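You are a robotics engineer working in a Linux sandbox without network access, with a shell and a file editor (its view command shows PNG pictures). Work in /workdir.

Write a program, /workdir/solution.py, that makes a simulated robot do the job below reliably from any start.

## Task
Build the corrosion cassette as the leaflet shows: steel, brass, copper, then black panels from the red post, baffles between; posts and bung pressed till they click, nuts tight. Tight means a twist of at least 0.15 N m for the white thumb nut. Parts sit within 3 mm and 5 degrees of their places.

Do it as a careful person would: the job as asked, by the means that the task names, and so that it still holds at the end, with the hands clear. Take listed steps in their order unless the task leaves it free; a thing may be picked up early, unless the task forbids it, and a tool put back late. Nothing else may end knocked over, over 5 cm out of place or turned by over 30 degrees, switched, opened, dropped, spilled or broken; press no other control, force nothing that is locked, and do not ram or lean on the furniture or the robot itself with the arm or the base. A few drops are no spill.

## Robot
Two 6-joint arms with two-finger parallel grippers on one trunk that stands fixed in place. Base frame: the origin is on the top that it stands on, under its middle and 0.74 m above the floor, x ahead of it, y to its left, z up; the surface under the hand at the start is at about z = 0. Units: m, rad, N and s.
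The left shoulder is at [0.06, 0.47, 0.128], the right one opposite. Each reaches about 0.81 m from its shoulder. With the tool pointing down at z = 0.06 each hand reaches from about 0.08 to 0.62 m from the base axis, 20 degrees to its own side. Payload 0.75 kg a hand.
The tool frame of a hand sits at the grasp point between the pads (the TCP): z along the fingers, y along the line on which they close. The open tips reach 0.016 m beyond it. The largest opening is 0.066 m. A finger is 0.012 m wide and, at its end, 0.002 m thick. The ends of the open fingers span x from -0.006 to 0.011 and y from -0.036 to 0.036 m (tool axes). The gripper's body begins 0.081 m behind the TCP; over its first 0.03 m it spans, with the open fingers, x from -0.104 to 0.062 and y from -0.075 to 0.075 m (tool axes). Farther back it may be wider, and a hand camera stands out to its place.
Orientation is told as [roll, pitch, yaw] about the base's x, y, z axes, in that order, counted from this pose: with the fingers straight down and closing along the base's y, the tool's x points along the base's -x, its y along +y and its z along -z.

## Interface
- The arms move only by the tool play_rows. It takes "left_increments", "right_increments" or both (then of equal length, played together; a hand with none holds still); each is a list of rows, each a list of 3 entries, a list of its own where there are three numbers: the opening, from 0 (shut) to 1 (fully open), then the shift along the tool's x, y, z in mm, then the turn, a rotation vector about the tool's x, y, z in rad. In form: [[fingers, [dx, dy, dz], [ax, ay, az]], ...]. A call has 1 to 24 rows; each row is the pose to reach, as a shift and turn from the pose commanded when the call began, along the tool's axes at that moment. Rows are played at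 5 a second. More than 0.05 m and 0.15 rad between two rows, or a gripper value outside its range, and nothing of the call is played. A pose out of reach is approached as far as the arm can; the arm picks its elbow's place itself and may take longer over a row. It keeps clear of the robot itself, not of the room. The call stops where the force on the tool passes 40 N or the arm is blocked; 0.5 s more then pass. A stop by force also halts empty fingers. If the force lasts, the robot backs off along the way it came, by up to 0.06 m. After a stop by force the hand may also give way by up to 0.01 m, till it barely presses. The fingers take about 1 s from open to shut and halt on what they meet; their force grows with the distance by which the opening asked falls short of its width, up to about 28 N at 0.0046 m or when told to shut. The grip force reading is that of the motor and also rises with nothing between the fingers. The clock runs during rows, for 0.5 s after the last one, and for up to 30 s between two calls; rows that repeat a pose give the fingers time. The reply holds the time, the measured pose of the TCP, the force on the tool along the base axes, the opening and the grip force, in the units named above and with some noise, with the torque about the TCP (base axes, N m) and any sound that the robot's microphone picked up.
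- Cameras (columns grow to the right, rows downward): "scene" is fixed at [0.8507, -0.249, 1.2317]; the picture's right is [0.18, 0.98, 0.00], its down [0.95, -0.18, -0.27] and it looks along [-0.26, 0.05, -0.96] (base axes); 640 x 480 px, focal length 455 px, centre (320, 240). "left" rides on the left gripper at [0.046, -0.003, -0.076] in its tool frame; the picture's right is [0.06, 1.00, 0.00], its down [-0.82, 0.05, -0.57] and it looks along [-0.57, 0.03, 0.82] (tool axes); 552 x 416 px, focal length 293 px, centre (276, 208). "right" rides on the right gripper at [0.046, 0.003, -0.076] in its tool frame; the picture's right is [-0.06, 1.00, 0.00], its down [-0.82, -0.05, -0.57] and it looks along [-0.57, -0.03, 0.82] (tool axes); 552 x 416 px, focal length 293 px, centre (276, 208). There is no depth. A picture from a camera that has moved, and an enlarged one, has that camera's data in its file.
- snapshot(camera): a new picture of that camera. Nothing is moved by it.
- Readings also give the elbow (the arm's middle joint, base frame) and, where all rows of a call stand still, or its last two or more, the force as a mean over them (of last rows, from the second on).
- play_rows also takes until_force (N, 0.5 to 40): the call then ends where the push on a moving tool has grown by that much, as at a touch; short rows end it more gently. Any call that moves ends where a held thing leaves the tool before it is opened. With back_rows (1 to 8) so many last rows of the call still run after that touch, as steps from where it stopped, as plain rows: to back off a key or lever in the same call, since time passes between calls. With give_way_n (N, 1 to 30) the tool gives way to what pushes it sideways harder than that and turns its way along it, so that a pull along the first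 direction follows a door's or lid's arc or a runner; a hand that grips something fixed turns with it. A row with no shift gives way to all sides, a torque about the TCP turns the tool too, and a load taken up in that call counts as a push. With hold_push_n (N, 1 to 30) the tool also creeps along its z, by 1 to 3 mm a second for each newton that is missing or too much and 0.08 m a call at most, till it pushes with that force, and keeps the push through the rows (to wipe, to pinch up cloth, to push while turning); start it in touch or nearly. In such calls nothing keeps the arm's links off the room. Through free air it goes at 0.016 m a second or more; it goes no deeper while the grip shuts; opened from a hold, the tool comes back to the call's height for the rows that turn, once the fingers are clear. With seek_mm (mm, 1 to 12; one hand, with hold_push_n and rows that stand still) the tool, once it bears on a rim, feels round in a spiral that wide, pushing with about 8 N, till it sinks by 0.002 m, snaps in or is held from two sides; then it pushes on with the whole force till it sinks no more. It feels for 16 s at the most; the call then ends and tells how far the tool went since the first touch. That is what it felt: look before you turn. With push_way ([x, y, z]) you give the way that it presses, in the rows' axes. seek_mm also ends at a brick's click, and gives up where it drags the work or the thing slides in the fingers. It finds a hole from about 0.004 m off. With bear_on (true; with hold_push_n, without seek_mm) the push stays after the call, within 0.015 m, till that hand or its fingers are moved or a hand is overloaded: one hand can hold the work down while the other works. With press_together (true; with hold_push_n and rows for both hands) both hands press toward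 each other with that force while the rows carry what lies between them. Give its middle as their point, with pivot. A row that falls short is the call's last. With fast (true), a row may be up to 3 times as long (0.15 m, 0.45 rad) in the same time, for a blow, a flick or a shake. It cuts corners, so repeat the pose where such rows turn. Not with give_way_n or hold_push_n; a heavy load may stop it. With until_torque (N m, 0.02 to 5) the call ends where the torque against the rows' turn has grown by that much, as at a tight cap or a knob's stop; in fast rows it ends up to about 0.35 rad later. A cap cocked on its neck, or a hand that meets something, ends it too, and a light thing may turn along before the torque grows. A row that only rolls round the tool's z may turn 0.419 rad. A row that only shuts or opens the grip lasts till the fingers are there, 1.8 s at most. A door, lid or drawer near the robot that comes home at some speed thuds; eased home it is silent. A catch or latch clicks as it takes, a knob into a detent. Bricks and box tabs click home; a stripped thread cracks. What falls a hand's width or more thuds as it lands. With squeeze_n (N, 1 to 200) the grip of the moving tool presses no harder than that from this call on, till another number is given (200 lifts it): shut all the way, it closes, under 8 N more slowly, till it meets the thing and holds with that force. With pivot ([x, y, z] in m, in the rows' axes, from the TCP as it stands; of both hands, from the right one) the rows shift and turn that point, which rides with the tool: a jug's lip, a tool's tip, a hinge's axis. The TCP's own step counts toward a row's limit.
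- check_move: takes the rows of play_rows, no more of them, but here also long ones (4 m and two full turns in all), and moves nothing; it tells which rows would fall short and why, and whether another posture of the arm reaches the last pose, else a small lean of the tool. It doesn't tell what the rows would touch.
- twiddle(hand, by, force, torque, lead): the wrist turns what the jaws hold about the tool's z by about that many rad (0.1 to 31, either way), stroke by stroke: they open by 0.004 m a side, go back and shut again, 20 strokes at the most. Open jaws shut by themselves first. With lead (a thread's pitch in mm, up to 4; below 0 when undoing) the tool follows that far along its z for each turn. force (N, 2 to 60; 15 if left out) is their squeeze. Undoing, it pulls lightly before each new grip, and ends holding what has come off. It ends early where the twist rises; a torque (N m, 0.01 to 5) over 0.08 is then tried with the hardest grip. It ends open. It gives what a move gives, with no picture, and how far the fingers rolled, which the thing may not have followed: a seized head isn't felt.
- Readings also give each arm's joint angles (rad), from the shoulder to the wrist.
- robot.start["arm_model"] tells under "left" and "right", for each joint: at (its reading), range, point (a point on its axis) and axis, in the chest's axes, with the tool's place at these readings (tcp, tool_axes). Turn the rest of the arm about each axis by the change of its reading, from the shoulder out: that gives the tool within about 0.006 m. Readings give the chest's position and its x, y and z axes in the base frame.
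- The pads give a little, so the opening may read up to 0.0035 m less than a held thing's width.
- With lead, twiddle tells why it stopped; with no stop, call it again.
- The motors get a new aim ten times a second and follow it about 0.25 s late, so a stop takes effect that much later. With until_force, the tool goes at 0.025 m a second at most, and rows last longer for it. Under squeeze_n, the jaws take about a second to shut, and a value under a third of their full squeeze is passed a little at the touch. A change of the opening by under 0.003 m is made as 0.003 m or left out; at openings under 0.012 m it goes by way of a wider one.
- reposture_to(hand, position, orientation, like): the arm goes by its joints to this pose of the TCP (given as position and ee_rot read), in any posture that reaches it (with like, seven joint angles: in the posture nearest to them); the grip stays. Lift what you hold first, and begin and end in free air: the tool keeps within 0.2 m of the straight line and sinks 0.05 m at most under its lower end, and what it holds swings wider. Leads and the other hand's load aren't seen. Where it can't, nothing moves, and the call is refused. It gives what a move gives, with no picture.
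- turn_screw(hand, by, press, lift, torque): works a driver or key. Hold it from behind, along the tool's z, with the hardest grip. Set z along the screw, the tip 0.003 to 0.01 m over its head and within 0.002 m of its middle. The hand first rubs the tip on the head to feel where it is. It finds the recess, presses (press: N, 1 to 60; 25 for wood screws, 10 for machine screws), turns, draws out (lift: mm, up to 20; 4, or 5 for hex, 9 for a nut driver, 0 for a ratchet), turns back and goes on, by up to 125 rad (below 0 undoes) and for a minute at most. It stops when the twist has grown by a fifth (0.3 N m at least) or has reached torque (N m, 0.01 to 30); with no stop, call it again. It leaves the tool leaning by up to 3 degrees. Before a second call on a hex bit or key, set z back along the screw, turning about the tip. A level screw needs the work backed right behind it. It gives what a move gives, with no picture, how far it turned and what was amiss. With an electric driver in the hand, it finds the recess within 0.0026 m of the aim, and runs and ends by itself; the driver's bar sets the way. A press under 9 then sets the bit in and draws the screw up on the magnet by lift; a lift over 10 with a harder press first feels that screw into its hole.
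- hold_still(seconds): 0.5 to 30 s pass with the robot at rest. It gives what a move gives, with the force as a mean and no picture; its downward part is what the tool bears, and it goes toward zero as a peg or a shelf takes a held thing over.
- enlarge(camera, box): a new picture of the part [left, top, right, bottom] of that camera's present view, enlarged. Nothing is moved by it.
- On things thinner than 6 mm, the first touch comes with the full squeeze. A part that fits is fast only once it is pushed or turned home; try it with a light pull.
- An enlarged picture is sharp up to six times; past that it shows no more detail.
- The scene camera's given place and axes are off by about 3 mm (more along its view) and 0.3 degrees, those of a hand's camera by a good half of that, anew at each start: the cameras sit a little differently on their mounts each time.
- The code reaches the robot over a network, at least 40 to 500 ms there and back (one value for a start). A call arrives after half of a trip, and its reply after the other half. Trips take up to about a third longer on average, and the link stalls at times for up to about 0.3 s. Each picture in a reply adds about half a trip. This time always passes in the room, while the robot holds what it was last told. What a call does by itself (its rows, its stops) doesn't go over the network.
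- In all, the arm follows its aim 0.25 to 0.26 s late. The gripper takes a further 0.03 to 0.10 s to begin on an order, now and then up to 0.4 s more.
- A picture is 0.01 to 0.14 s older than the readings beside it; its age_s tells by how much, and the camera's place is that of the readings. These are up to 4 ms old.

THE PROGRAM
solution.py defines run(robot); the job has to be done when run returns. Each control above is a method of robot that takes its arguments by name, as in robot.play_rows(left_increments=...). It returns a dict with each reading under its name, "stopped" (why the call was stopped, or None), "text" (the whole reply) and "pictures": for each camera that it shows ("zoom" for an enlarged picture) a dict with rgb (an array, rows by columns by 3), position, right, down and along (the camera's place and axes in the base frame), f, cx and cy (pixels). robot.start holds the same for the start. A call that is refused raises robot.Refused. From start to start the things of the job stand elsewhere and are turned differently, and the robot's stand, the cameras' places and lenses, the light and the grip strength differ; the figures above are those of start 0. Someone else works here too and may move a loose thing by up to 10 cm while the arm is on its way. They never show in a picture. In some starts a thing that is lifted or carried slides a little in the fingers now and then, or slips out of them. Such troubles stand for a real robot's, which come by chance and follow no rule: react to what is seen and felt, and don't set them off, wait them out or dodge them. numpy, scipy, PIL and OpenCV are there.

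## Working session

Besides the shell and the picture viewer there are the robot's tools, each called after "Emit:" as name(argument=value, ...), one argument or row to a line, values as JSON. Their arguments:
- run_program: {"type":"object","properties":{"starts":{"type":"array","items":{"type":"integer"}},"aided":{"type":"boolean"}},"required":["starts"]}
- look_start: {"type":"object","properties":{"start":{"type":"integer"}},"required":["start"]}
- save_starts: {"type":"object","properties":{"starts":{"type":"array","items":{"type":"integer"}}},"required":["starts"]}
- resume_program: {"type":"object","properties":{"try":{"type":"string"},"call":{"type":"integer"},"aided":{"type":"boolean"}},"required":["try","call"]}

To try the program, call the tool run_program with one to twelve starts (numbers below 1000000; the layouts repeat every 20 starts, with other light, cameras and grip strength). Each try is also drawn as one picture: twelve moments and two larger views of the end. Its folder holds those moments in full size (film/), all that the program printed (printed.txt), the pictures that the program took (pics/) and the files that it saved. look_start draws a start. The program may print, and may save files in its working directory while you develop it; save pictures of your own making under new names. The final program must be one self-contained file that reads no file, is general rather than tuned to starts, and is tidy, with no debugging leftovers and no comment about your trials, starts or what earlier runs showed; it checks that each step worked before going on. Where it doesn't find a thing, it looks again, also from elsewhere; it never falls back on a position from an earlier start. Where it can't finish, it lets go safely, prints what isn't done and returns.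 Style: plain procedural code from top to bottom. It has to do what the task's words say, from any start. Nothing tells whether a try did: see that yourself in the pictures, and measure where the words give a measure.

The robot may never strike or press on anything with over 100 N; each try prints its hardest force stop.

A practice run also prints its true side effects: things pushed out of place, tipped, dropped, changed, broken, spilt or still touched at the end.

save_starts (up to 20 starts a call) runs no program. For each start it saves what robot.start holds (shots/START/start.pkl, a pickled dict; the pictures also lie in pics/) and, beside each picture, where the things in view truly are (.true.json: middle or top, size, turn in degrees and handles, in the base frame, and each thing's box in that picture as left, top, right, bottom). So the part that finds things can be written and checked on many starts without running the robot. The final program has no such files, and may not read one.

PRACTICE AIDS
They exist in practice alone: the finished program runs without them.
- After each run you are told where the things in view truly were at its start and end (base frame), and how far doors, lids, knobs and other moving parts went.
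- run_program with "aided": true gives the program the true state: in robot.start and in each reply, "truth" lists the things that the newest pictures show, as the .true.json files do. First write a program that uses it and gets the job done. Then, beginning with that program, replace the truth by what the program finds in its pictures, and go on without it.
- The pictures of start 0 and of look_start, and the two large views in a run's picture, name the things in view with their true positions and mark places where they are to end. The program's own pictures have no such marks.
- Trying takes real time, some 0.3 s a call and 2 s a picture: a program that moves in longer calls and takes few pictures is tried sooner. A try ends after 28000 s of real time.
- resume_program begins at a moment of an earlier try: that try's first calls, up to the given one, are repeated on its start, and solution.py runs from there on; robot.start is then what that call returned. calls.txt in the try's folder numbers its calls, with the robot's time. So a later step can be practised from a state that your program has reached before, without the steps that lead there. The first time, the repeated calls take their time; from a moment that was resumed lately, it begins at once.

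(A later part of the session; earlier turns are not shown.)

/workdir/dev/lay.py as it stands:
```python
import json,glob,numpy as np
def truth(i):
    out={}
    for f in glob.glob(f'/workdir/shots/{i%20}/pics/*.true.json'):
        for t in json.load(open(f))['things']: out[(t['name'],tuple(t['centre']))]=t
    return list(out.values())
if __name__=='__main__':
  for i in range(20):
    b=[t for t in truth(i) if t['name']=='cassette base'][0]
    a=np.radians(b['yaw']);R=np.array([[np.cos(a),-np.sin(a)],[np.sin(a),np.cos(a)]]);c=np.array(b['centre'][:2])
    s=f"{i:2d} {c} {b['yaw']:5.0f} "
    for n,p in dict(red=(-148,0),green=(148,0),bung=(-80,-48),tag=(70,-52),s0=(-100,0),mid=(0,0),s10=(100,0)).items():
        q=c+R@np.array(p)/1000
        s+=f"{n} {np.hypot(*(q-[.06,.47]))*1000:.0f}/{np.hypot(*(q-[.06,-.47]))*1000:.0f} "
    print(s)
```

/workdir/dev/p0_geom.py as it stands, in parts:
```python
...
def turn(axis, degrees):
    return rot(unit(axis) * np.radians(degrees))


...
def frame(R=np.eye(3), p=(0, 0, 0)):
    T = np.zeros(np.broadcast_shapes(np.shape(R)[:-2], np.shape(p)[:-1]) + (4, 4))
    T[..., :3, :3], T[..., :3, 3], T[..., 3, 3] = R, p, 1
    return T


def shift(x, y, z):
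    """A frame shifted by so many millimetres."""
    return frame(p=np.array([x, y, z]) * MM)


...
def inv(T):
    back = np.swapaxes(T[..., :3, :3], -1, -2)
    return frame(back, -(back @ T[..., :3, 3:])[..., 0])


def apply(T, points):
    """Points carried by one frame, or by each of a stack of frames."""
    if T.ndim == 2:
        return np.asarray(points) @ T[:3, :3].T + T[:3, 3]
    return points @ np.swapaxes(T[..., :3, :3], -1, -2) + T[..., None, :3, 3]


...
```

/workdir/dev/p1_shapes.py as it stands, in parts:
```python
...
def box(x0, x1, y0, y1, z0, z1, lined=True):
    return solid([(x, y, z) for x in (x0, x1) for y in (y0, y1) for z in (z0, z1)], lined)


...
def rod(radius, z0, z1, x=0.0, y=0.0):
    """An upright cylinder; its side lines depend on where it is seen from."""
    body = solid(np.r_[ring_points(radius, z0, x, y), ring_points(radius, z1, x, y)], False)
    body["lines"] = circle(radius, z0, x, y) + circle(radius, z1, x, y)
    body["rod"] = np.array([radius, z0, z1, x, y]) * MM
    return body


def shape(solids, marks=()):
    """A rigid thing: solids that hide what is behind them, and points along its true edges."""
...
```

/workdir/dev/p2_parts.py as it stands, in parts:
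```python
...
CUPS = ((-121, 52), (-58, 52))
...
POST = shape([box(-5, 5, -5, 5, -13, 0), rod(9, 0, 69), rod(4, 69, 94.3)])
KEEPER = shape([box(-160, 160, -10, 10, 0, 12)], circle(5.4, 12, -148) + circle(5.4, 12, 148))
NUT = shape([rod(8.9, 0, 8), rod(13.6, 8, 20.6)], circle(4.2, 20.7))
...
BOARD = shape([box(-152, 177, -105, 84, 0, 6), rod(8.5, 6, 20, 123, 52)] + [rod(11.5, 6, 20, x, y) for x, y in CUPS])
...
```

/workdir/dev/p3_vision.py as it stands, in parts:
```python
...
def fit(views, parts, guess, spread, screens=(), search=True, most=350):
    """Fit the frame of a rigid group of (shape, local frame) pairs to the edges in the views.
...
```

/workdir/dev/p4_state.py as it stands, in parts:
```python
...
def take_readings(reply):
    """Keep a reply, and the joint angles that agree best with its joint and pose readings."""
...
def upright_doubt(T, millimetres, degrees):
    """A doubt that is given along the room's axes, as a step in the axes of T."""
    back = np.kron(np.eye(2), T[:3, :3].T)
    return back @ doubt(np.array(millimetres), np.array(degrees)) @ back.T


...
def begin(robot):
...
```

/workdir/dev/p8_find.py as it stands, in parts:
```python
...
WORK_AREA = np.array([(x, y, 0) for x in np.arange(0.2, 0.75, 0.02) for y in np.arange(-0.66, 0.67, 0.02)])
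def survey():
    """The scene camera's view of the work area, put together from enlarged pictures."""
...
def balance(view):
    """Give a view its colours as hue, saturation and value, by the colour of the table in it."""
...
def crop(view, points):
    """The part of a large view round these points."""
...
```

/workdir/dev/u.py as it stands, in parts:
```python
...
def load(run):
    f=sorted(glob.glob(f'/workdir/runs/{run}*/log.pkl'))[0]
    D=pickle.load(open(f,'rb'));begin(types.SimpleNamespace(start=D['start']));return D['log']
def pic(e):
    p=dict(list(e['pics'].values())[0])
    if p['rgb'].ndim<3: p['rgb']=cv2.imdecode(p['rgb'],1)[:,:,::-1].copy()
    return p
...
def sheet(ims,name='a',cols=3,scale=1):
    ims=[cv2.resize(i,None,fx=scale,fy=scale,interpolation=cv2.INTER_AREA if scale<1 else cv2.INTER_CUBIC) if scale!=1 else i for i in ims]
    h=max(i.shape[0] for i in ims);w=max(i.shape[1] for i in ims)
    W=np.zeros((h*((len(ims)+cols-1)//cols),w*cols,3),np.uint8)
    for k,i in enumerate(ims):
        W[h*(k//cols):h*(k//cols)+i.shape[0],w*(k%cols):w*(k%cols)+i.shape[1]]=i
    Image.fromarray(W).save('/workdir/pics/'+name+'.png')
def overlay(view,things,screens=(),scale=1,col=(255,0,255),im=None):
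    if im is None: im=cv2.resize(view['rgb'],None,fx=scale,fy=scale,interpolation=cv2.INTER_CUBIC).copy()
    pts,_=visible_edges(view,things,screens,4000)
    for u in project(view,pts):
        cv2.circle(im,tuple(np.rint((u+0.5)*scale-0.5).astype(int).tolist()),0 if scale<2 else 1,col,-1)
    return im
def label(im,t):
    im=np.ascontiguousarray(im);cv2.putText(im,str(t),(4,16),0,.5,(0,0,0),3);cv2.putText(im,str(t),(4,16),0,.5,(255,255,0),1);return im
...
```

Emit:
run_program(
  starts=[0,1,2,3,4,5,6,7,8,9],
)

```text
start 0: the program ran to its end; ended at 9 s after 9 calls; force stops 0; side effects: none; picture: runs/010_start0/film.png
truly, at the start (base frame, m): cassette base middle [0.49, -0.013, 0.016], turned 85.0 degrees; slotted rail middle [0.582, 0.216, 0.017], turned 178.0 degrees; slotted rail middle [0.515, 0.274, 0.017], turned 180.0 degrees; steel panel middle [0.55, -0.279, 0.036], turned 90.0 degrees; steel panel middle [0.625, -0.321, 0.036], turned 90.0 degrees; white baffle middle [0.475, -0.363, 0.036], turned 90.0 degrees; brass panel middle [0.475, -0.321, 0.036], turned 90.0 degrees; white baffle middle [0.55, -0.363, 0.036], turned 90.0 degrees; copper panel middle [0.625, -0.363, 0.036], turned 90.0 degrees; white baffle middle [0.475, -0.279, 0.036], turned 90.0 degrees; anodised panel middle [0.625, -0.279, 0.036], turned 90.0 degrees; anodised panel middle [0.55, -0.321, 0.036], turned 90.0 degrees; keeper bar middle [0.516, 0.32, 0.02], turned 180.0 degrees; purple lot tag middle [0.398, -0.27, 0.027], turned 90.0 degrees; red post middle [0.395, 0.372, 0.061], turned 90.0 degrees; white thumb nut middle [0.522, 0.372, 0.017], turned 90.0 degrees
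truly, at the end (base frame, m): cassette base middle [0.49, -0.013, 0.016], turned 85.0 degrees; slotted rail middle [0.582, 0.216, 0.017], turned 178.0 degrees; slotted rail middle [0.515, 0.274, 0.017], turned 180.0 degrees; steel panel middle [0.55, -0.279, 0.036], turned 90.0 degrees; steel panel middle [0.625, -0.321, 0.036], turned 90.0 degrees; white baffle middle [0.475, -0.363, 0.036], turned 90.0 degrees; brass panel middle [0.475, -0.321, 0.036], turned 90.0 degrees; white baffle middle [0.55, -0.363, 0.036], turned 90.0 degrees; copper panel middle [0.625, -0.363, 0.036], turned 90.0 degrees; white baffle middle [0.475, -0.279, 0.036], turned 90.0 degrees; anodised panel middle [0.625, -0.279, 0.036], turned 90.0 degrees; anodised panel middle [0.55, -0.321, 0.036], turned 90.0 degrees; keeper bar middle [0.516, 0.32, 0.02], turned 180.0 degrees; purple lot tag middle [0.398, -0.27, 0.027], turned 90.0 degrees; red post middle [0.395, 0.372, 0.061], turned 90.0 degrees; white thumb nut middle [0.522, 0.372, 0.017], turned 90.0 degrees

start 1: the program ran to its end; ended at 12 s after 10 calls; force stops 0; side effects: none; picture: runs/010_start1/film.png
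truly, at the start (base frame, m): cassette base middle [0.499, -0.107, 0.016], turned 65.0 degrees; slotted rail middle [0.483, 0.412, 0.011], turned -6.0 degrees; slotted rail middle [0.515, 0.174, 0.017], turned 180.0 degrees; steel panel middle [0.544, -0.392, 0.036], turned 88.0 degrees; steel panel middle [0.617, -0.437, 0.036], turned 88.0 degrees; white baffle middle [0.465, -0.473, 0.036], turned 88.0 degrees; brass panel middle [0.621, -0.353, 0.036], turned 88.0 degrees; brass panel middle [0.467, -0.431, 0.036], turned 88.0 degrees; white baffle middle [0.54, -0.476, 0.036], turned 88.0 degrees; copper panel middle [0.615, -0.479, 0.036], turned 88.0 degrees; copper panel middle [0.546, -0.35, 0.036], turned 88.0 degrees; white baffle middle [0.469, -0.389, 0.036], turned 88.0 degrees; anodised panel middle [0.619, -0.395, 0.036], turned 88.0 degrees; anodised panel middle [0.542, -0.434, 0.036], turned 88.0 degrees; keeper bar middle [0.516, 0.22, 0.02], turned -180.0 degrees; purple lot tag middle [0.392, -0.377, 0.027], turned 88.0 degrees
truly, at the end (base frame, m): cassette base middle [0.499, -0.107, 0.016], turned 65.0 degrees; slotted rail middle [0.483, 0.412, 0.011], turned -6.0 degrees; slotted rail middle [0.515, 0.174, 0.017], turned 180.0 degrees; steel panel middle [0.544, -0.392, 0.036], turned 88.0 degrees; steel panel middle [0.617, -0.437, 0.036], turned 88.0 degrees; white baffle middle [0.465, -0.473, 0.036], turned 88.0 degrees; brass panel middle [0.621, -0.353, 0.036], turned 88.0 degrees; brass panel middle [0.467, -0.431, 0.036], turned 88.0 degrees; white baffle middle [0.54, -0.476, 0.036], turned 88.0 degrees; copper panel middle [0.615, -0.479, 0.036], turned 88.0 degrees; copper panel middle [0.546, -0.35, 0.036], turned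 88.0 degrees; white baffle middle [0.469, -0.389, 0.036], turned 88.0 degrees; anodised panel middle [0.619, -0.395, 0.036], turned 88.0 degrees; anodised panel middle [0.542, -0.434, 0.036], turned 88.0 degrees; keeper bar middle [0.516, 0.22, 0.02], turned -180.0 degrees; purple lot tag middle [0.392, -0.377, 0.027], turned 88.0 degrees

start 2: the program ran to its end; ended at 12 s after 12 calls; force stops 0; side effects: none; picture: runs/010_start2/film.png
truly, at the start (base frame, m): cassette base middle [0.457, -0.149, 0.016], turned 94.0 degrees; slotted rail middle [0.275, 0.32, 0.011], turned 15.0 degrees; slotted rail middle [0.465, 0.124, 0.017], turned 180.0 degrees; steel panel middle [0.5, -0.429, 0.036], turned 90.0 degrees; steel panel middle [0.575, -0.471, 0.036], turned 90.0 degrees; white baffle middle [0.425, -0.513, 0.036], turned 90.0 degrees; brass panel middle [0.575, -0.387, 0.036], turned 90.0 degrees; brass panel middle [0.425, -0.471, 0.036], turned 90.0 degrees; white baffle middle [0.5, -0.513, 0.036], turned 90.0 degrees; copper panel middle [0.575, -0.513, 0.036], turned 90.0 degrees; copper panel middle [0.5, -0.387, 0.036], turned 90.0 degrees; white baffle middle [0.425, -0.429, 0.036], turned 90.0 degrees; anodised panel middle [0.575, -0.429, 0.036], turned 90.0 degrees; anodised panel middle [0.5, -0.471, 0.036], turned 90.0 degrees; keeper bar middle [0.466, 0.17, 0.02], turned 180.0 degrees; purple lot tag middle [0.348, -0.42, 0.027], turned 90.0 degrees
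truly, at the end (base frame, m): cassette base middle [0.457, -0.149, 0.016], turned 94.0 degrees; slotted rail middle [0.275, 0.32, 0.011], turned 15.0 degrees; slotted rail middle [0.465, 0.124, 0.017], turned 180.0 degrees; steel panel middle [0.5, -0.429, 0.036], turned 90.0 degrees; steel panel middle [0.575, -0.471, 0.036], turned 90.0 degrees; white baffle middle [0.425, -0.513, 0.036], turned 90.0 degrees; brass panel middle [0.575, -0.387, 0.036], turned 90.0 degrees; brass panel middle [0.425, -0.471, 0.036], turned 90.0 degrees; white baffle middle [0.5, -0.513, 0.036], turned 90.0 degrees; copper panel middle [0.575, -0.513, 0.036], turned 90.0 degrees; copper panel middle [0.5, -0.387, 0.036], turned 90.0 degrees; white baffle middle [0.425, -0.429, 0.036], turned 90.0 degrees; anodised panel middle [0.575, -0.429, 0.036], turned 90.0 degrees; anodised panel middle [0.5, -0.471, 0.036], turned 90.0 degrees; keeper bar middle [0.466, 0.17, 0.02], turned 180.0 degrees; purple lot tag middle [0.348, -0.42, 0.027], turned 90.0 degrees

start 3: the program ran to its end; ended at 15 s after 12 calls; force stops 0; side effects: none; picture: runs/010_start3/film.png
truly, at the start (base frame, m): cassette base middle [0.429, -0.165, 0.016], turned 80.0 degrees; slotted rail middle [0.595, -0.157, 0.011], turned -111.0 degrees; slotted rail middle [0.466, 0.123, 0.017], turned 179.0 degrees; steel panel middle [0.489, -0.438, 0.036], turned 89.0 degrees; steel panel middle [0.564, -0.481, 0.036], turned 89.0 degrees; white baffle middle [0.413, -0.52, 0.036], turned 89.0 degrees; brass panel middle [0.565, -0.397, 0.036], turned 89.0 degrees; brass panel middle [0.414, -0.478, 0.036], turned 89.0 degrees; white baffle middle [0.488, -0.522, 0.036], turned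 89.0 degrees; copper panel middle [0.563, -0.523, 0.036], turned 89.0 degrees; copper panel middle [0.49, -0.396, 0.036], turned 89.0 degrees; white baffle middle [0.414, -0.436, 0.036], turned 89.0 degrees; anodised panel middle [0.564, -0.439, 0.036], turned 89.0 degrees; anodised panel middle [0.489, -0.48, 0.036], turned 89.0 degrees; keeper bar middle [0.467, 0.169, 0.02], turned 179.0 degrees; purple lot tag middle [0.338, -0.426, 0.027], turned 89.0 degrees
truly, at the end (base frame, m): cassette base middle [0.429, -0.165, 0.016], turned 80.0 degrees; slotted rail middle [0.595, -0.157, 0.011], turned -111.0 degrees; slotted rail middle [0.466, 0.123, 0.017], turned 179.0 degrees; steel panel middle [0.489, -0.438, 0.036], turned 89.0 degrees; steel panel middle [0.564, -0.481, 0.036], turned 89.0 degrees; white baffle middle [0.413, -0.52, 0.036], turned 89.0 degrees; brass panel middle [0.565, -0.397, 0.036], turned 89.0 degrees; brass panel middle [0.414, -0.478, 0.036], turned 89.0 degrees; white baffle middle [0.488, -0.522, 0.036], turned 89.0 degrees; copper panel middle [0.563, -0.523, 0.036], turned 89.0 degrees; copper panel middle [0.49, -0.396, 0.036], turned 89.0 degrees; white baffle middle [0.414, -0.436, 0.036], turned 89.0 degrees; anodised panel middle [0.564, -0.439, 0.036], turned 89.0 degrees; anodised panel middle [0.489, -0.48, 0.036], turned 89.0 degrees; keeper bar middle [0.467, 0.169, 0.02], turned 179.0 degrees; purple lot tag middle [0.338, -0.426, 0.027], turned 89.0 degrees

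start 4: the program ran to its end; ended at 10 s after 9 calls; force stops 0; side effects: none; picture: runs/010_start4/film.png
truly, at the start (base frame, m): cassette base middle [0.488, 0.007, 0.016], turned 110.0 degrees; slotted rail middle [0.515, 0.232, 0.017], turned 180.0 degrees; slotted rail middle [0.515, 0.274, 0.017], turned 180.0 degrees; steel panel middle [0.55, -0.279, 0.036], turned 90.0 degrees; steel panel middle [0.625, -0.321, 0.036], turned 90.0 degrees; white baffle middle [0.475, -0.363, 0.036], turned 90.0 degrees; brass panel middle [0.625, -0.237, 0.036], turned 90.0 degrees; brass panel middle [0.475, -0.321, 0.036], turned 90.0 degrees; white baffle middle [0.55, -0.363, 0.036], turned 90.0 degrees; copper panel middle [0.625, -0.363, 0.036], turned 90.0 degrees; copper panel middle [0.55, -0.237, 0.036], turned 90.0 degrees; white baffle middle [0.475, -0.279, 0.036], turned 90.0 degrees; anodised panel middle [0.625, -0.279, 0.036], turned 90.0 degrees; anodised panel middle [0.55, -0.321, 0.036], turned 90.0 degrees; keeper bar middle [0.516, 0.32, 0.02], turned 180.0 degrees; purple lot tag middle [0.398, -0.27, 0.027], turned 90.0 degrees
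truly, at the end (base frame, m): cassette base middle [0.488, 0.007, 0.016], turned 110.0 degrees; slotted rail middle [0.515, 0.232, 0.017], turned 180.0 degrees; slotted rail middle [0.515, 0.274, 0.017], turned 180.0 degrees; steel panel middle [0.55, -0.279, 0.036], turned 90.0 degrees; steel panel middle [0.625, -0.321, 0.036], turned 90.0 degrees; white baffle middle [0.475, -0.363, 0.036], turned 90.0 degrees; brass panel middle [0.625, -0.237, 0.036], turned 90.0 degrees; brass panel middle [0.475, -0.321, 0.036], turned 90.0 degrees; white baffle middle [0.55, -0.363, 0.036], turned 90.0 degrees; copper panel middle [0.625, -0.363, 0.036], turned 90.0 degrees; copper panel middle [0.55, -0.237, 0.036], turned 90.0 degrees; white baffle middle [0.475, -0.279, 0.036], turned 90.0 degrees; anodised panel middle [0.625, -0.279, 0.036], turned 90.0 degrees; anodised panel middle [0.55, -0.321, 0.036], turned 90.0 degrees; keeper bar middle [0.516, 0.32, 0.02], turned 180.0 degrees; purple lot tag middle [0.398, -0.27, 0.027], turned 90.0 degrees

start 5: the program ran to its end; ended at 9 s after 11 calls; force stops 0; side effects: none; picture: runs/010_start5/film.png
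truly, at the start (base frame, m): cassette base middle [0.474, 0.06, 0.016], turned 109.0 degrees; slotted rail middle [0.636, 0.12, 0.011], turned 84.0 degrees; slotted rail middle [0.515, 0.324, 0.017], turned 180.0 degrees; steel panel middle [0.55, -0.229, 0.036], turned 90.0 degrees; steel panel middle [0.625, -0.271, 0.036], turned 90.0 degrees; white baffle middle [0.475, -0.313, 0.036], turned 90.0 degrees; brass panel middle [0.625, -0.187, 0.036], turned 90.0 degrees; brass panel middle [0.475, -0.271, 0.036], turned 90.0 degrees; white baffle middle [0.55, -0.313, 0.036], turned 90.0 degrees; copper panel middle [0.625, -0.313, 0.036], turned 90.0 degrees; copper panel middle [0.55, -0.187, 0.036], turned 90.0 degrees; white baffle middle [0.475, -0.229, 0.036], turned 90.0 degrees; anodised panel middle [0.625, -0.229, 0.036], turned 90.0 degrees; anodised panel middle [0.55, -0.271, 0.036], turned 90.0 degrees; keeper bar middle [0.516, 0.37, 0.02], turned 180.0 degrees; purple lot tag middle [0.398, -0.22, 0.027], turned 90.0 degrees
truly, at the end (base frame, m): cassette base middle [0.474, 0.06, 0.016], turned 109.0 degrees; slotted rail middle [0.636, 0.12, 0.011], turned 84.0 degrees; slotted rail middle [0.515, 0.324, 0.017], turned 180.0 degrees; steel panel middle [0.55, -0.229, 0.036], turned 90.0 degrees; steel panel middle [0.625, -0.271, 0.036], turned 90.0 degrees; white baffle middle [0.475, -0.313, 0.036], turned 90.0 degrees; brass panel middle [0.625, -0.187, 0.036], turned 90.0 degrees; brass panel middle [0.475, -0.271, 0.036], turned 90.0 degrees; white baffle middle [0.55, -0.313, 0.036], turned 90.0 degrees; copper panel middle [0.625, -0.313, 0.036], turned 90.0 degrees; copper panel middle [0.55, -0.187, 0.036], turned 90.0 degrees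; white baffle middle [0.475, -0.229, 0.036], turned 90.0 degrees; anodised panel middle [0.625, -0.229, 0.036], turned 90.0 degrees; anodised panel middle [0.55, -0.271, 0.036], turned 90.0 degrees; keeper bar middle [0.516, 0.37, 0.02], turned 180.0 degrees; purple lot tag middle [0.398, -0.22, 0.027], turned 90.0 degrees

start 6: the program ran to its end; ended at 11 s after 10 calls; force stops 0; side effects: none; picture: runs/010_start6/film.png
truly, at the start (base frame, m): cassette base middle [0.423, 0.001, 0.016], turned 81.0 degrees; slotted rail middle [0.465, 0.232, 0.017], turned 180.0 degrees; slotted rail middle [0.465, 0.274, 0.017], turned 180.0 degrees; steel panel middle [0.5, -0.279, 0.036], turned 90.0 degrees; steel panel middle [0.575, -0.321, 0.036], turned 90.0 degrees; white baffle middle [0.425, -0.363, 0.036], turned 90.0 degrees; brass panel middle [0.575, -0.237, 0.036], turned 90.0 degrees; brass panel middle [0.425, -0.321, 0.036], turned 90.0 degrees; white baffle middle [0.5, -0.363, 0.036], turned 90.0 degrees; copper panel middle [0.575, -0.363, 0.036], turned 90.0 degrees; copper panel middle [0.5, -0.237, 0.036], turned 90.0 degrees; white baffle middle [0.425, -0.279, 0.036], turned 90.0 degrees; anodised panel middle [0.575, -0.279, 0.036], turned 90.0 degrees; anodised panel middle [0.5, -0.321, 0.036], turned 90.0 degrees; keeper bar middle [0.466, 0.32, 0.02], turned 180.0 degrees; purple lot tag middle [0.348, -0.27, 0.027], turned 90.0 degrees
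truly, at the end (base frame, m): cassette base middle [0.423, 0.001, 0.016], turned 81.0 degrees; slotted rail middle [0.465, 0.232, 0.017], turned 180.0 degrees; slotted rail middle [0.465, 0.274, 0.017], turned 180.0 degrees; steel panel middle [0.5, -0.279, 0.036], turned 90.0 degrees; steel panel middle [0.575, -0.321, 0.036], turned 90.0 degrees; white baffle middle [0.425, -0.363, 0.036], turned 90.0 degrees; brass panel middle [0.575, -0.237, 0.036], turned 90.0 degrees; brass panel middle [0.425, -0.321, 0.036], turned 90.0 degrees; white baffle middle [0.5, -0.363, 0.036], turned 90.0 degrees; copper panel middle [0.575, -0.363, 0.036], turned 90.0 degrees; copper panel middle [0.5, -0.237, 0.036], turned 90.0 degrees; white baffle middle [0.425, -0.279, 0.036], turned 90.0 degrees; anodised panel middle [0.575, -0.279, 0.036], turned 90.0 degrees; anodised panel middle [0.5, -0.321, 0.036], turned 90.0 degrees; keeper bar middle [0.466, 0.32, 0.02], turned 180.0 degrees; purple lot tag middle [0.348, -0.27, 0.027], turned 90.0 degrees

start 7: the program ran to its end; ended at 14 s after 13 calls; force stops 0; side effects: none; picture: runs/010_start7/film.png
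truly, at the start (base frame, m): cassette base middle [0.448, 0.012, 0.016], turned 88.0 degrees; slotted rail middle [0.469, 0.228, 0.017], turned -179.0 degrees; slotted rail middle [0.469, 0.27, 0.017], turned -179.0 degrees; steel panel middle [0.498, -0.281, 0.036], turned 87.0 degrees; steel panel middle [0.57, -0.327, 0.036], turned 87.0 degrees; white baffle middle [0.418, -0.361, 0.036], turned 87.0 degrees; brass panel middle [0.575, -0.243, 0.036], turned 87.0 degrees; brass panel middle [0.421, -0.319, 0.036], turned 87.0 degrees; white baffle middle [0.493, -0.365, 0.036], turned 87.0 degrees; copper panel middle [0.568, -0.369, 0.036], turned 87.0 degrees; copper panel middle [0.5, -0.239, 0.036], turned 87.0 degrees; white baffle middle [0.423, -0.277, 0.036], turned 87.0 degrees; anodised panel middle [0.573, -0.285, 0.036], turned 87.0 degrees; anodised panel middle [0.496, -0.323, 0.036], turned 87.0 degrees; keeper bar middle [0.469, 0.316, 0.02], turned -179.0 degrees; purple lot tag middle [0.347, -0.264, 0.027], turned 87.0 degrees
truly, at the end (base frame, m): cassette base middle [0.448, 0.012, 0.016], turned 88.0 degrees; slotted rail middle [0.469, 0.228, 0.017], turned -179.0 degrees; slotted rail middle [0.469, 0.27, 0.017], turned -179.0 degrees; steel panel middle [0.498, -0.281, 0.036], turned 87.0 degrees; steel panel middle [0.57, -0.327, 0.036], turned 87.0 degrees; white baffle middle [0.418, -0.361, 0.036], turned 87.0 degrees; brass panel middle [0.575, -0.243, 0.036], turned 87.0 degrees; brass panel middle [0.421, -0.319, 0.036], turned 87.0 degrees; white baffle middle [0.493, -0.365, 0.036], turned 87.0 degrees; copper panel middle [0.568, -0.369, 0.036], turned 87.0 degrees; copper panel middle [0.5, -0.239, 0.036], turned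 87.0 degrees; white baffle middle [0.423, -0.277, 0.036], turned 87.0 degrees; anodised panel middle [0.573, -0.285, 0.036], turned 87.0 degrees; anodised panel middle [0.496, -0.323, 0.036], turned 87.0 degrees; keeper bar middle [0.469, 0.316, 0.02], turned -179.0 degrees; purple lot tag middle [0.347, -0.264, 0.027], turned 87.0 degrees

start 8: the program ran to its end; ended at 14 s after 10 calls; force stops 0; side effects: none; picture: runs/010_start8/film.png
truly, at the start (base frame, m): cassette base middle [0.511, -0.017, 0.016], turned 88.0 degrees; slotted rail middle [0.388, 0.127, 0.015], turned 101.0 degrees; slotted rail middle [0.515, 0.274, 0.017], turned 180.0 degrees; steel panel middle [0.543, -0.284, 0.036], turned 91.0 degrees; steel panel middle [0.619, -0.324, 0.036], turned 91.0 degrees; white baffle middle [0.47, -0.369, 0.036], turned 91.0 degrees; brass panel middle [0.617, -0.24, 0.036], turned 91.0 degrees; brass panel middle [0.469, -0.327, 0.036], turned 91.0 degrees; white baffle middle [0.545, -0.368, 0.036], turned 91.0 degrees; copper panel middle [0.62, -0.366, 0.036], turned 91.0 degrees; copper panel middle [0.542, -0.242, 0.036], turned 91.0 degrees; white baffle middle [0.468, -0.285, 0.036], turned 91.0 degrees; anodised panel middle [0.618, -0.282, 0.036], turned 91.0 degrees; anodised panel middle [0.544, -0.326, 0.036], turned 91.0 degrees; keeper bar middle [0.516, 0.32, 0.02], turned 180.0 degrees; purple lot tag middle [0.391, -0.278, 0.027], turned 91.0 degrees
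truly, at the end (base frame, m): cassette base middle [0.511, -0.017, 0.016], turned 88.0 degrees; slotted rail middle [0.388, 0.127, 0.015], turned 101.0 degrees; slotted rail middle [0.515, 0.274, 0.017], turned 180.0 degrees; steel panel middle [0.543, -0.284, 0.036], turned 91.0 degrees; steel panel middle [0.619, -0.324, 0.036], turned 91.0 degrees; white baffle middle [0.47, -0.369, 0.036], turned 91.0 degrees; brass panel middle [0.617, -0.24, 0.036], turned 91.0 degrees; brass panel middle [0.469, -0.327, 0.036], turned 91.0 degrees; white baffle middle [0.545, -0.368, 0.036], turned 91.0 degrees; copper panel middle [0.62, -0.366, 0.036], turned 91.0 degrees; copper panel middle [0.542, -0.242, 0.036], turned 91.0 degrees; white baffle middle [0.468, -0.285, 0.036], turned 91.0 degrees; anodised panel middle [0.618, -0.282, 0.036], turned 91.0 degrees; anodised panel middle [0.544, -0.326, 0.036], turned 91.0 degrees; keeper bar middle [0.516, 0.32, 0.02], turned 180.0 degrees; purple lot tag middle [0.391, -0.278, 0.027], turned 91.0 degrees

start 9: the program ran to its end; ended at 9 s after 10 calls; force stops 0; side effects: none; picture: runs/010_start9/film.png
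truly, at the start (base frame, m): cassette base middle [0.483, -0.016, 0.016], turned 90.0 degrees; slotted rail middle [0.515, 0.232, 0.017], turned 180.0 degrees; slotted rail middle [0.515, 0.274, 0.017], turned 180.0 degrees; steel panel middle [0.55, -0.279, 0.036], turned 90.0 degrees; steel panel middle [0.625, -0.321, 0.036], turned 90.0 degrees; white baffle middle [0.475, -0.363, 0.036], turned 90.0 degrees; brass panel middle [0.625, -0.237, 0.036], turned 90.0 degrees; brass panel middle [0.475, -0.321, 0.036], turned 90.0 degrees; white baffle middle [0.55, -0.363, 0.036], turned 90.0 degrees; copper panel middle [0.625, -0.363, 0.036], turned 90.0 degrees; copper panel middle [0.55, -0.237, 0.036], turned 90.0 degrees; white baffle middle [0.475, -0.279, 0.036], turned 90.0 degrees; anodised panel middle [0.625, -0.279, 0.036], turned 90.0 degrees; anodised panel middle [0.55, -0.321, 0.036], turned 90.0 degrees; keeper bar middle [0.516, 0.32, 0.02], turned 180.0 degrees; purple lot tag middle [0.398, -0.27, 0.027], turned 90.0 degrees
truly, at the end (base frame, m): cassette base middle [0.483, -0.016, 0.016], turned 90.0 degrees; slotted rail middle [0.515, 0.232, 0.017], turned 180.0 degrees; slotted rail middle [0.515, 0.274, 0.017], turned 180.0 degrees; steel panel middle [0.55, -0.279, 0.036], turned 90.0 degrees; steel panel middle [0.625, -0.321, 0.036], turned 90.0 degrees; white baffle middle [0.475, -0.363, 0.036], turned 90.0 degrees; brass panel middle [0.625, -0.237, 0.036], turned 90.0 degrees; brass panel middle [0.475, -0.321, 0.036], turned 90.0 degrees; white baffle middle [0.55, -0.363, 0.036], turned 90.0 degrees; copper panel middle [0.625, -0.363, 0.036], turned 90.0 degrees; copper panel middle [0.55, -0.237, 0.036], turned 90.0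 degrees; white baffle middle [0.475, -0.279, 0.036], turned 90.0 degrees; anodised panel middle [0.625, -0.279, 0.036], turned 90.0 degrees; anodised panel middle [0.55, -0.321, 0.036], turned 90.0 degrees; keeper bar middle [0.516, 0.32, 0.02], turned 180.0 degrees; purple lot tag middle [0.398, -0.27, 0.027], turned 90.0 degrees
```

```bash
cd /workdir/dev; cat >> u.py <<'EOF'
def surv(i):
    D=pickle.load(open(sorted(glob.glob(f'/workdir/runs/*_start{i}/survey.pkl'))[-1],'rb'))
    begin(types.SimpleNamespace(start=D['start']));take_readings(D['last'])
    v=dict(rgb=cv2.imdecode(D['rgb'],1)[:,:,::-1].copy(),f=D['f'],centre=D['centre'],T=D['T'],camera='scene',creep=np.eye(4));balance(v);return v
def area(v,w=900):
    c=crop(v,WORK_AREA)['rgb'];return cv2.resize(c,None,fx=w/c.shape[1],fy=w/c.shape[1],interpolation=cv2.INTER_AREA)
EOF
cat > t11.py <<'EOF'
exec(open('u.py').read())
ims=[]
for i in (1,3,8,6):
    v=surv(i);print(v['rgb'].shape,v['f'],v['T'][:3,3]);ims.append(area(v,760))
sheet(ims,'a',2)
EOF
python3 t11.py
```

```text
(1536, 2048, 3) 1737.92 [ 0.92 -0.11  1.26]
(1536, 2048, 3) 1397.1200000000001 [ 0.85 -0.27  1.02]
(1536, 2048, 3) 1507.5200000000002 [ 0.93 -0.27  1.21]
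(1536, 2048, 3) 2110.08 [1.5 0.9 1.3]
```

View /workdir/pics/a.png

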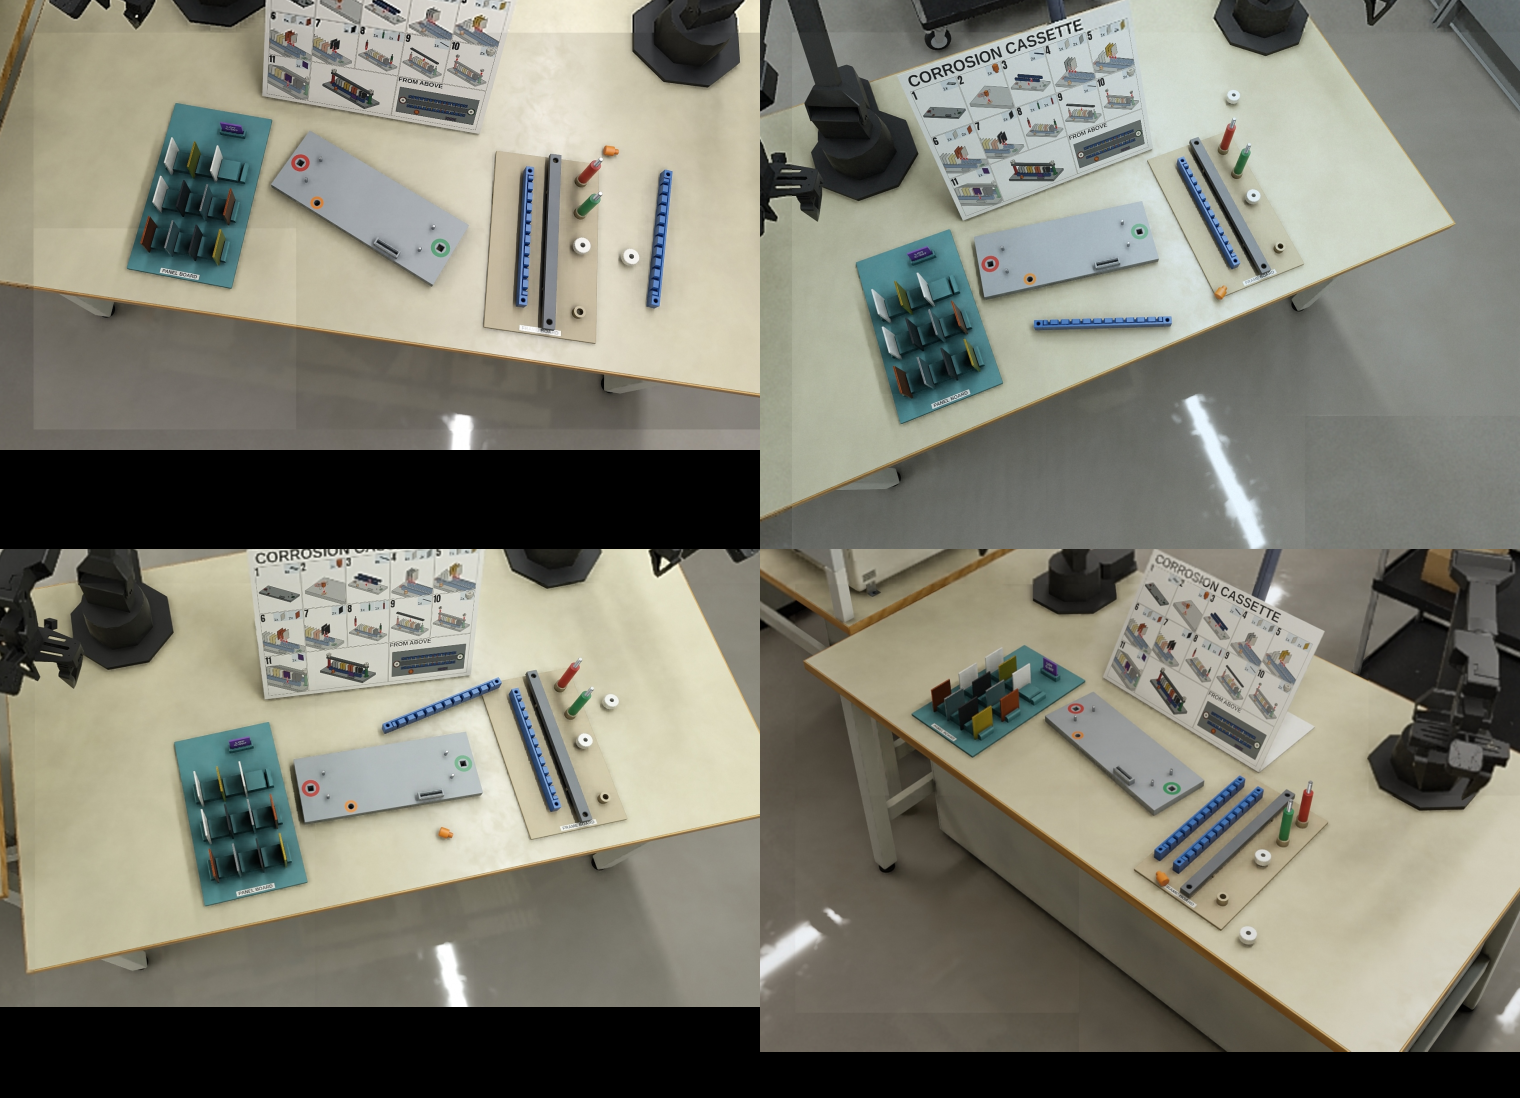

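```bash
cd /workdir/dev
cat > t12.py <<'EOF'
exec(open('u.py').read())
from lay import truth
I=np.eye(4)
res=[]
for i in range(10):
    v=surv(i);tr={t['name']:t for t in truth(i)};t=tr['keeper bar']
    K=frame(turn(Z,t['yaw']),np.r_[t['centre'][:2],0])
    if K[0,0]<0: K=K@frame(turn(Z,180))
    c=crop(v,apply(K,BOARD['corners']))
    parts=[(KEEPER,shift(0,0,14))]+[(POST,shift(x,y,20)) for x,y in CUPS]
    K,_,sh,n=fit([c],parts,K,upright_doubt(K,[8,8,.1],[.02,.02,1]))
    o=[]
    for nm,form,l in [('x0',shape([box(-161,0,-105,84,0,6)]),I),('x1',shape([box(0,168,-105,84,0,6)]),I),('cup',shape([rod(8.5,6,20,123,52)]),I),('nut',NUT,shift(6.5,52,6)),('red',POST,shift(-121,52,20)),('green',POST,shift(-58,52,20)),('keeper',KEEPER,shift(0,0,14))]:
        T=K@l;T2,_,sh,n=fit([c],[(form,I)],T,upright_doubt(T,[4,4,.1],[.02,.02,.1]))
        o+=list((inv(T)@T2)[:2,3]*1e3)
    res.append(o)
    if i==3: sheet([overlay(c,[(f,K@l) for f,l in parts+[(shape([box(-161,168,-105,84,0,6)]),I),(NUT,shift(6.5,52,6))]],scale=1.5)])if 0 else sheet([overlay(c,[(f,K@l) for f,l in parts+[(shape([box(-161,168,-105,84,0,6)]),I),(NUT,shift(6.5,52,6))]])],cols=1)
print(np.array(res));print(np.median(res,0))
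EOF
python3 t12.py
```

```text
[[ 0.34  0.22  1.08  0.45 -0.05 -1.9  -0.15 -0.09  0.2   0.2  -0.6   0.1   0.5  -0.03]
 [ 0.09  0.6   2.17  0.59  1.   -1.47  0.04  0.1   0.02  0.18 -0.64  0.15  0.95 -0.02]
 [ 0.72  0.62  0.82  0.7  -0.18  1.32 -0.22  0.02  0.61  0.23 -0.6   0.1  -0.03  0.  ]
 [ 1.36  0.94 -1.1   0.49 -1.54 -2.   -0.77 -0.44  0.9  -0.46 -0.57 -0.56  1.17  0.02]
 [ 0.86  0.56  1.3   0.63 -0.07 -1.59 -0.21  0.01  0.34 -0.14 -0.7  -0.05  0.51 -0.01]
 [ 0.82  1.18  0.49  1.01  0.67 -0.23 -0.28 -0.16  0.56 -0.11 -0.73 -0.14  0.14  0.1 ]
 [ 0.31  0.74  5.18  0.96  1.5   1.1  -0.06  0.14  0.3   0.1  -0.71 -0.03  1.17  0.  ]
 [ 0.95  0.95  1.84  0.85 -0.06 -1.57 -0.08 -0.    0.39 -0.08 -0.52 -0.11  0.56  0.01]
 [ 0.44  0.37  1.15  0.37  0.07 -1.37 -0.22  0.14  0.13  0.13 -0.76  0.19  0.5  -0.01]
 [ 0.96  0.5   0.72  0.57 -0.1  -1.5  -0.26 -0.18  0.45 -0.03 -0.57  0.03  0.22 -0.01]]
[ 0.77  0.61  1.12  0.61 -0.06 -1.48 -0.22  0.    0.36  0.04 -0.62 -0.    0.51 -0.  ]
```

View /workdir/pics/a.png

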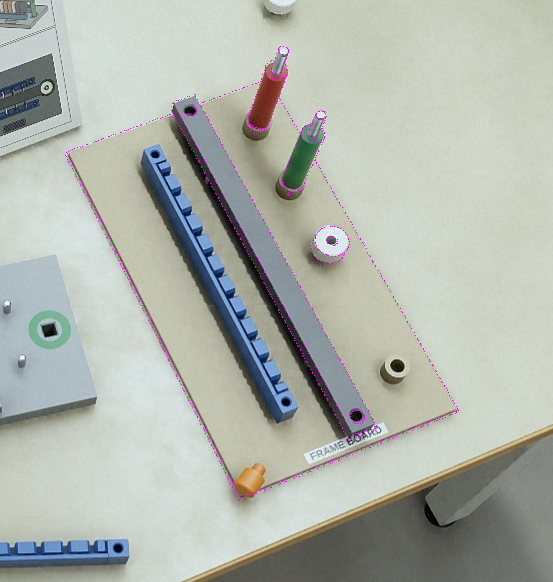

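```bash
cd /workdir/dev; python3 t9.py | tail -17; cat > t13.py <<'EOF'
exec(open('u.py').read())
L=pickle.load(open(sorted(glob.glob('/workdir/runs/005*/log.pkl'))[0],'rb'))
L=L['log'] if isinstance(L,dict) else L
ims=[]
for k,e in enumerate(L):
    if e.get('pics'):
        p=pic(e);ims.append(label(cv2.resize(p['rgb'],(184,139),interpolation=cv2.INTER_AREA),k))
print(len(ims));sheet(ims,'a',8)
EOF
python3 t13.py
```

```text
base            [ 90.48  96.18 118.98 142.81 153.36] [0.03 0.03 0.04 0.05 0.07] [0.68 0.69 0.71 0.74 0.75]
redring         [2.86 3.67 4.69 6.53 7.32] [0.35 0.51 0.55 0.6  0.63] [0.61 0.64 0.66 0.68 0.69]
greenring       [130.85 134.69 138.   139.86 142.7 ] [0.21 0.27 0.33 0.44 0.48] [0.58 0.61 0.67 0.7  0.73]
orange          [19.53 24.32 27.15 28.74 31.83] [0.3  0.43 0.48 0.52 0.55] [0.77 0.79 0.82 0.84 0.87]
keeper          [ 95.39 101.5  146.17 164.45 171.85] [0.02 0.03 0.04 0.05 0.06] [0.51 0.57 0.62 0.65 0.68]
nut             [ 41.9   49.84  67.22  71.24 110.93] [0.03 0.05 0.06 0.08 0.09] [0.97 1.01 1.04 1.08 1.15]
red             [ 6.06  7.82  8.62 10.42 13.03] [0.66 0.72 0.75 0.78 0.8 ] [0.49 0.54 0.57 0.6  0.63]
green           [106.42 117.94 127.08 129.93 133.96] [0.38 0.42 0.49 0.55 0.57] [0.35 0.41 0.42 0.45 0.48]
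board           [41.87 45.21 47.56 50.1  51.04] [0.18 0.2  0.21 0.23 0.25] [0.82 0.87 0.9  0.93 0.96]
rail            [210.38 211.11 213.07 215.36 216.35] [0.36 0.38 0.43 0.58 0.62] [0.68 0.71 0.73 0.78 0.8 ]
tag             [243.01 248.47 256.73 261.79 305.13] [0.16 0.28 0.42 0.49 0.59] [0.26 0.37 0.45 0.58 0.63]
rack            [ 73.81 172.3  174.82 178.17 179.04] [0.06 0.34 0.36 0.38 0.39] [0.27 0.55 0.59 0.6  0.62]
steel panel     [137.12 153.45 170.25 177.4  181.53] [0.04 0.13 0.25 0.31 0.37] [0.22 0.25 0.29 0.41 0.67]
brass panel     [48.14 50.04 54.23 57.26 59.5 ] [0.36 0.47 0.68 0.84 0.88] [0.33 0.41 0.45 0.58 0.68]
copper panel    [15.95 16.28 19.9  21.03 22.67] [0.55 0.72 0.79 0.85 0.91] [0.15 0.18 0.2  0.27 0.44]
anodised panel  [ 61.01 126.45 174.19 188.26 193.69] [0.08 0.1  0.17 0.21 0.27] [0.07 0.09 0.11 0.16 0.23]
white baffle    [ 67.79  71.37  74.47  88.21 128.44] [0.06 0.07 0.08 0.1  0.1 ] [0.63 0.67 0.72 0.74 0.82]
38
```

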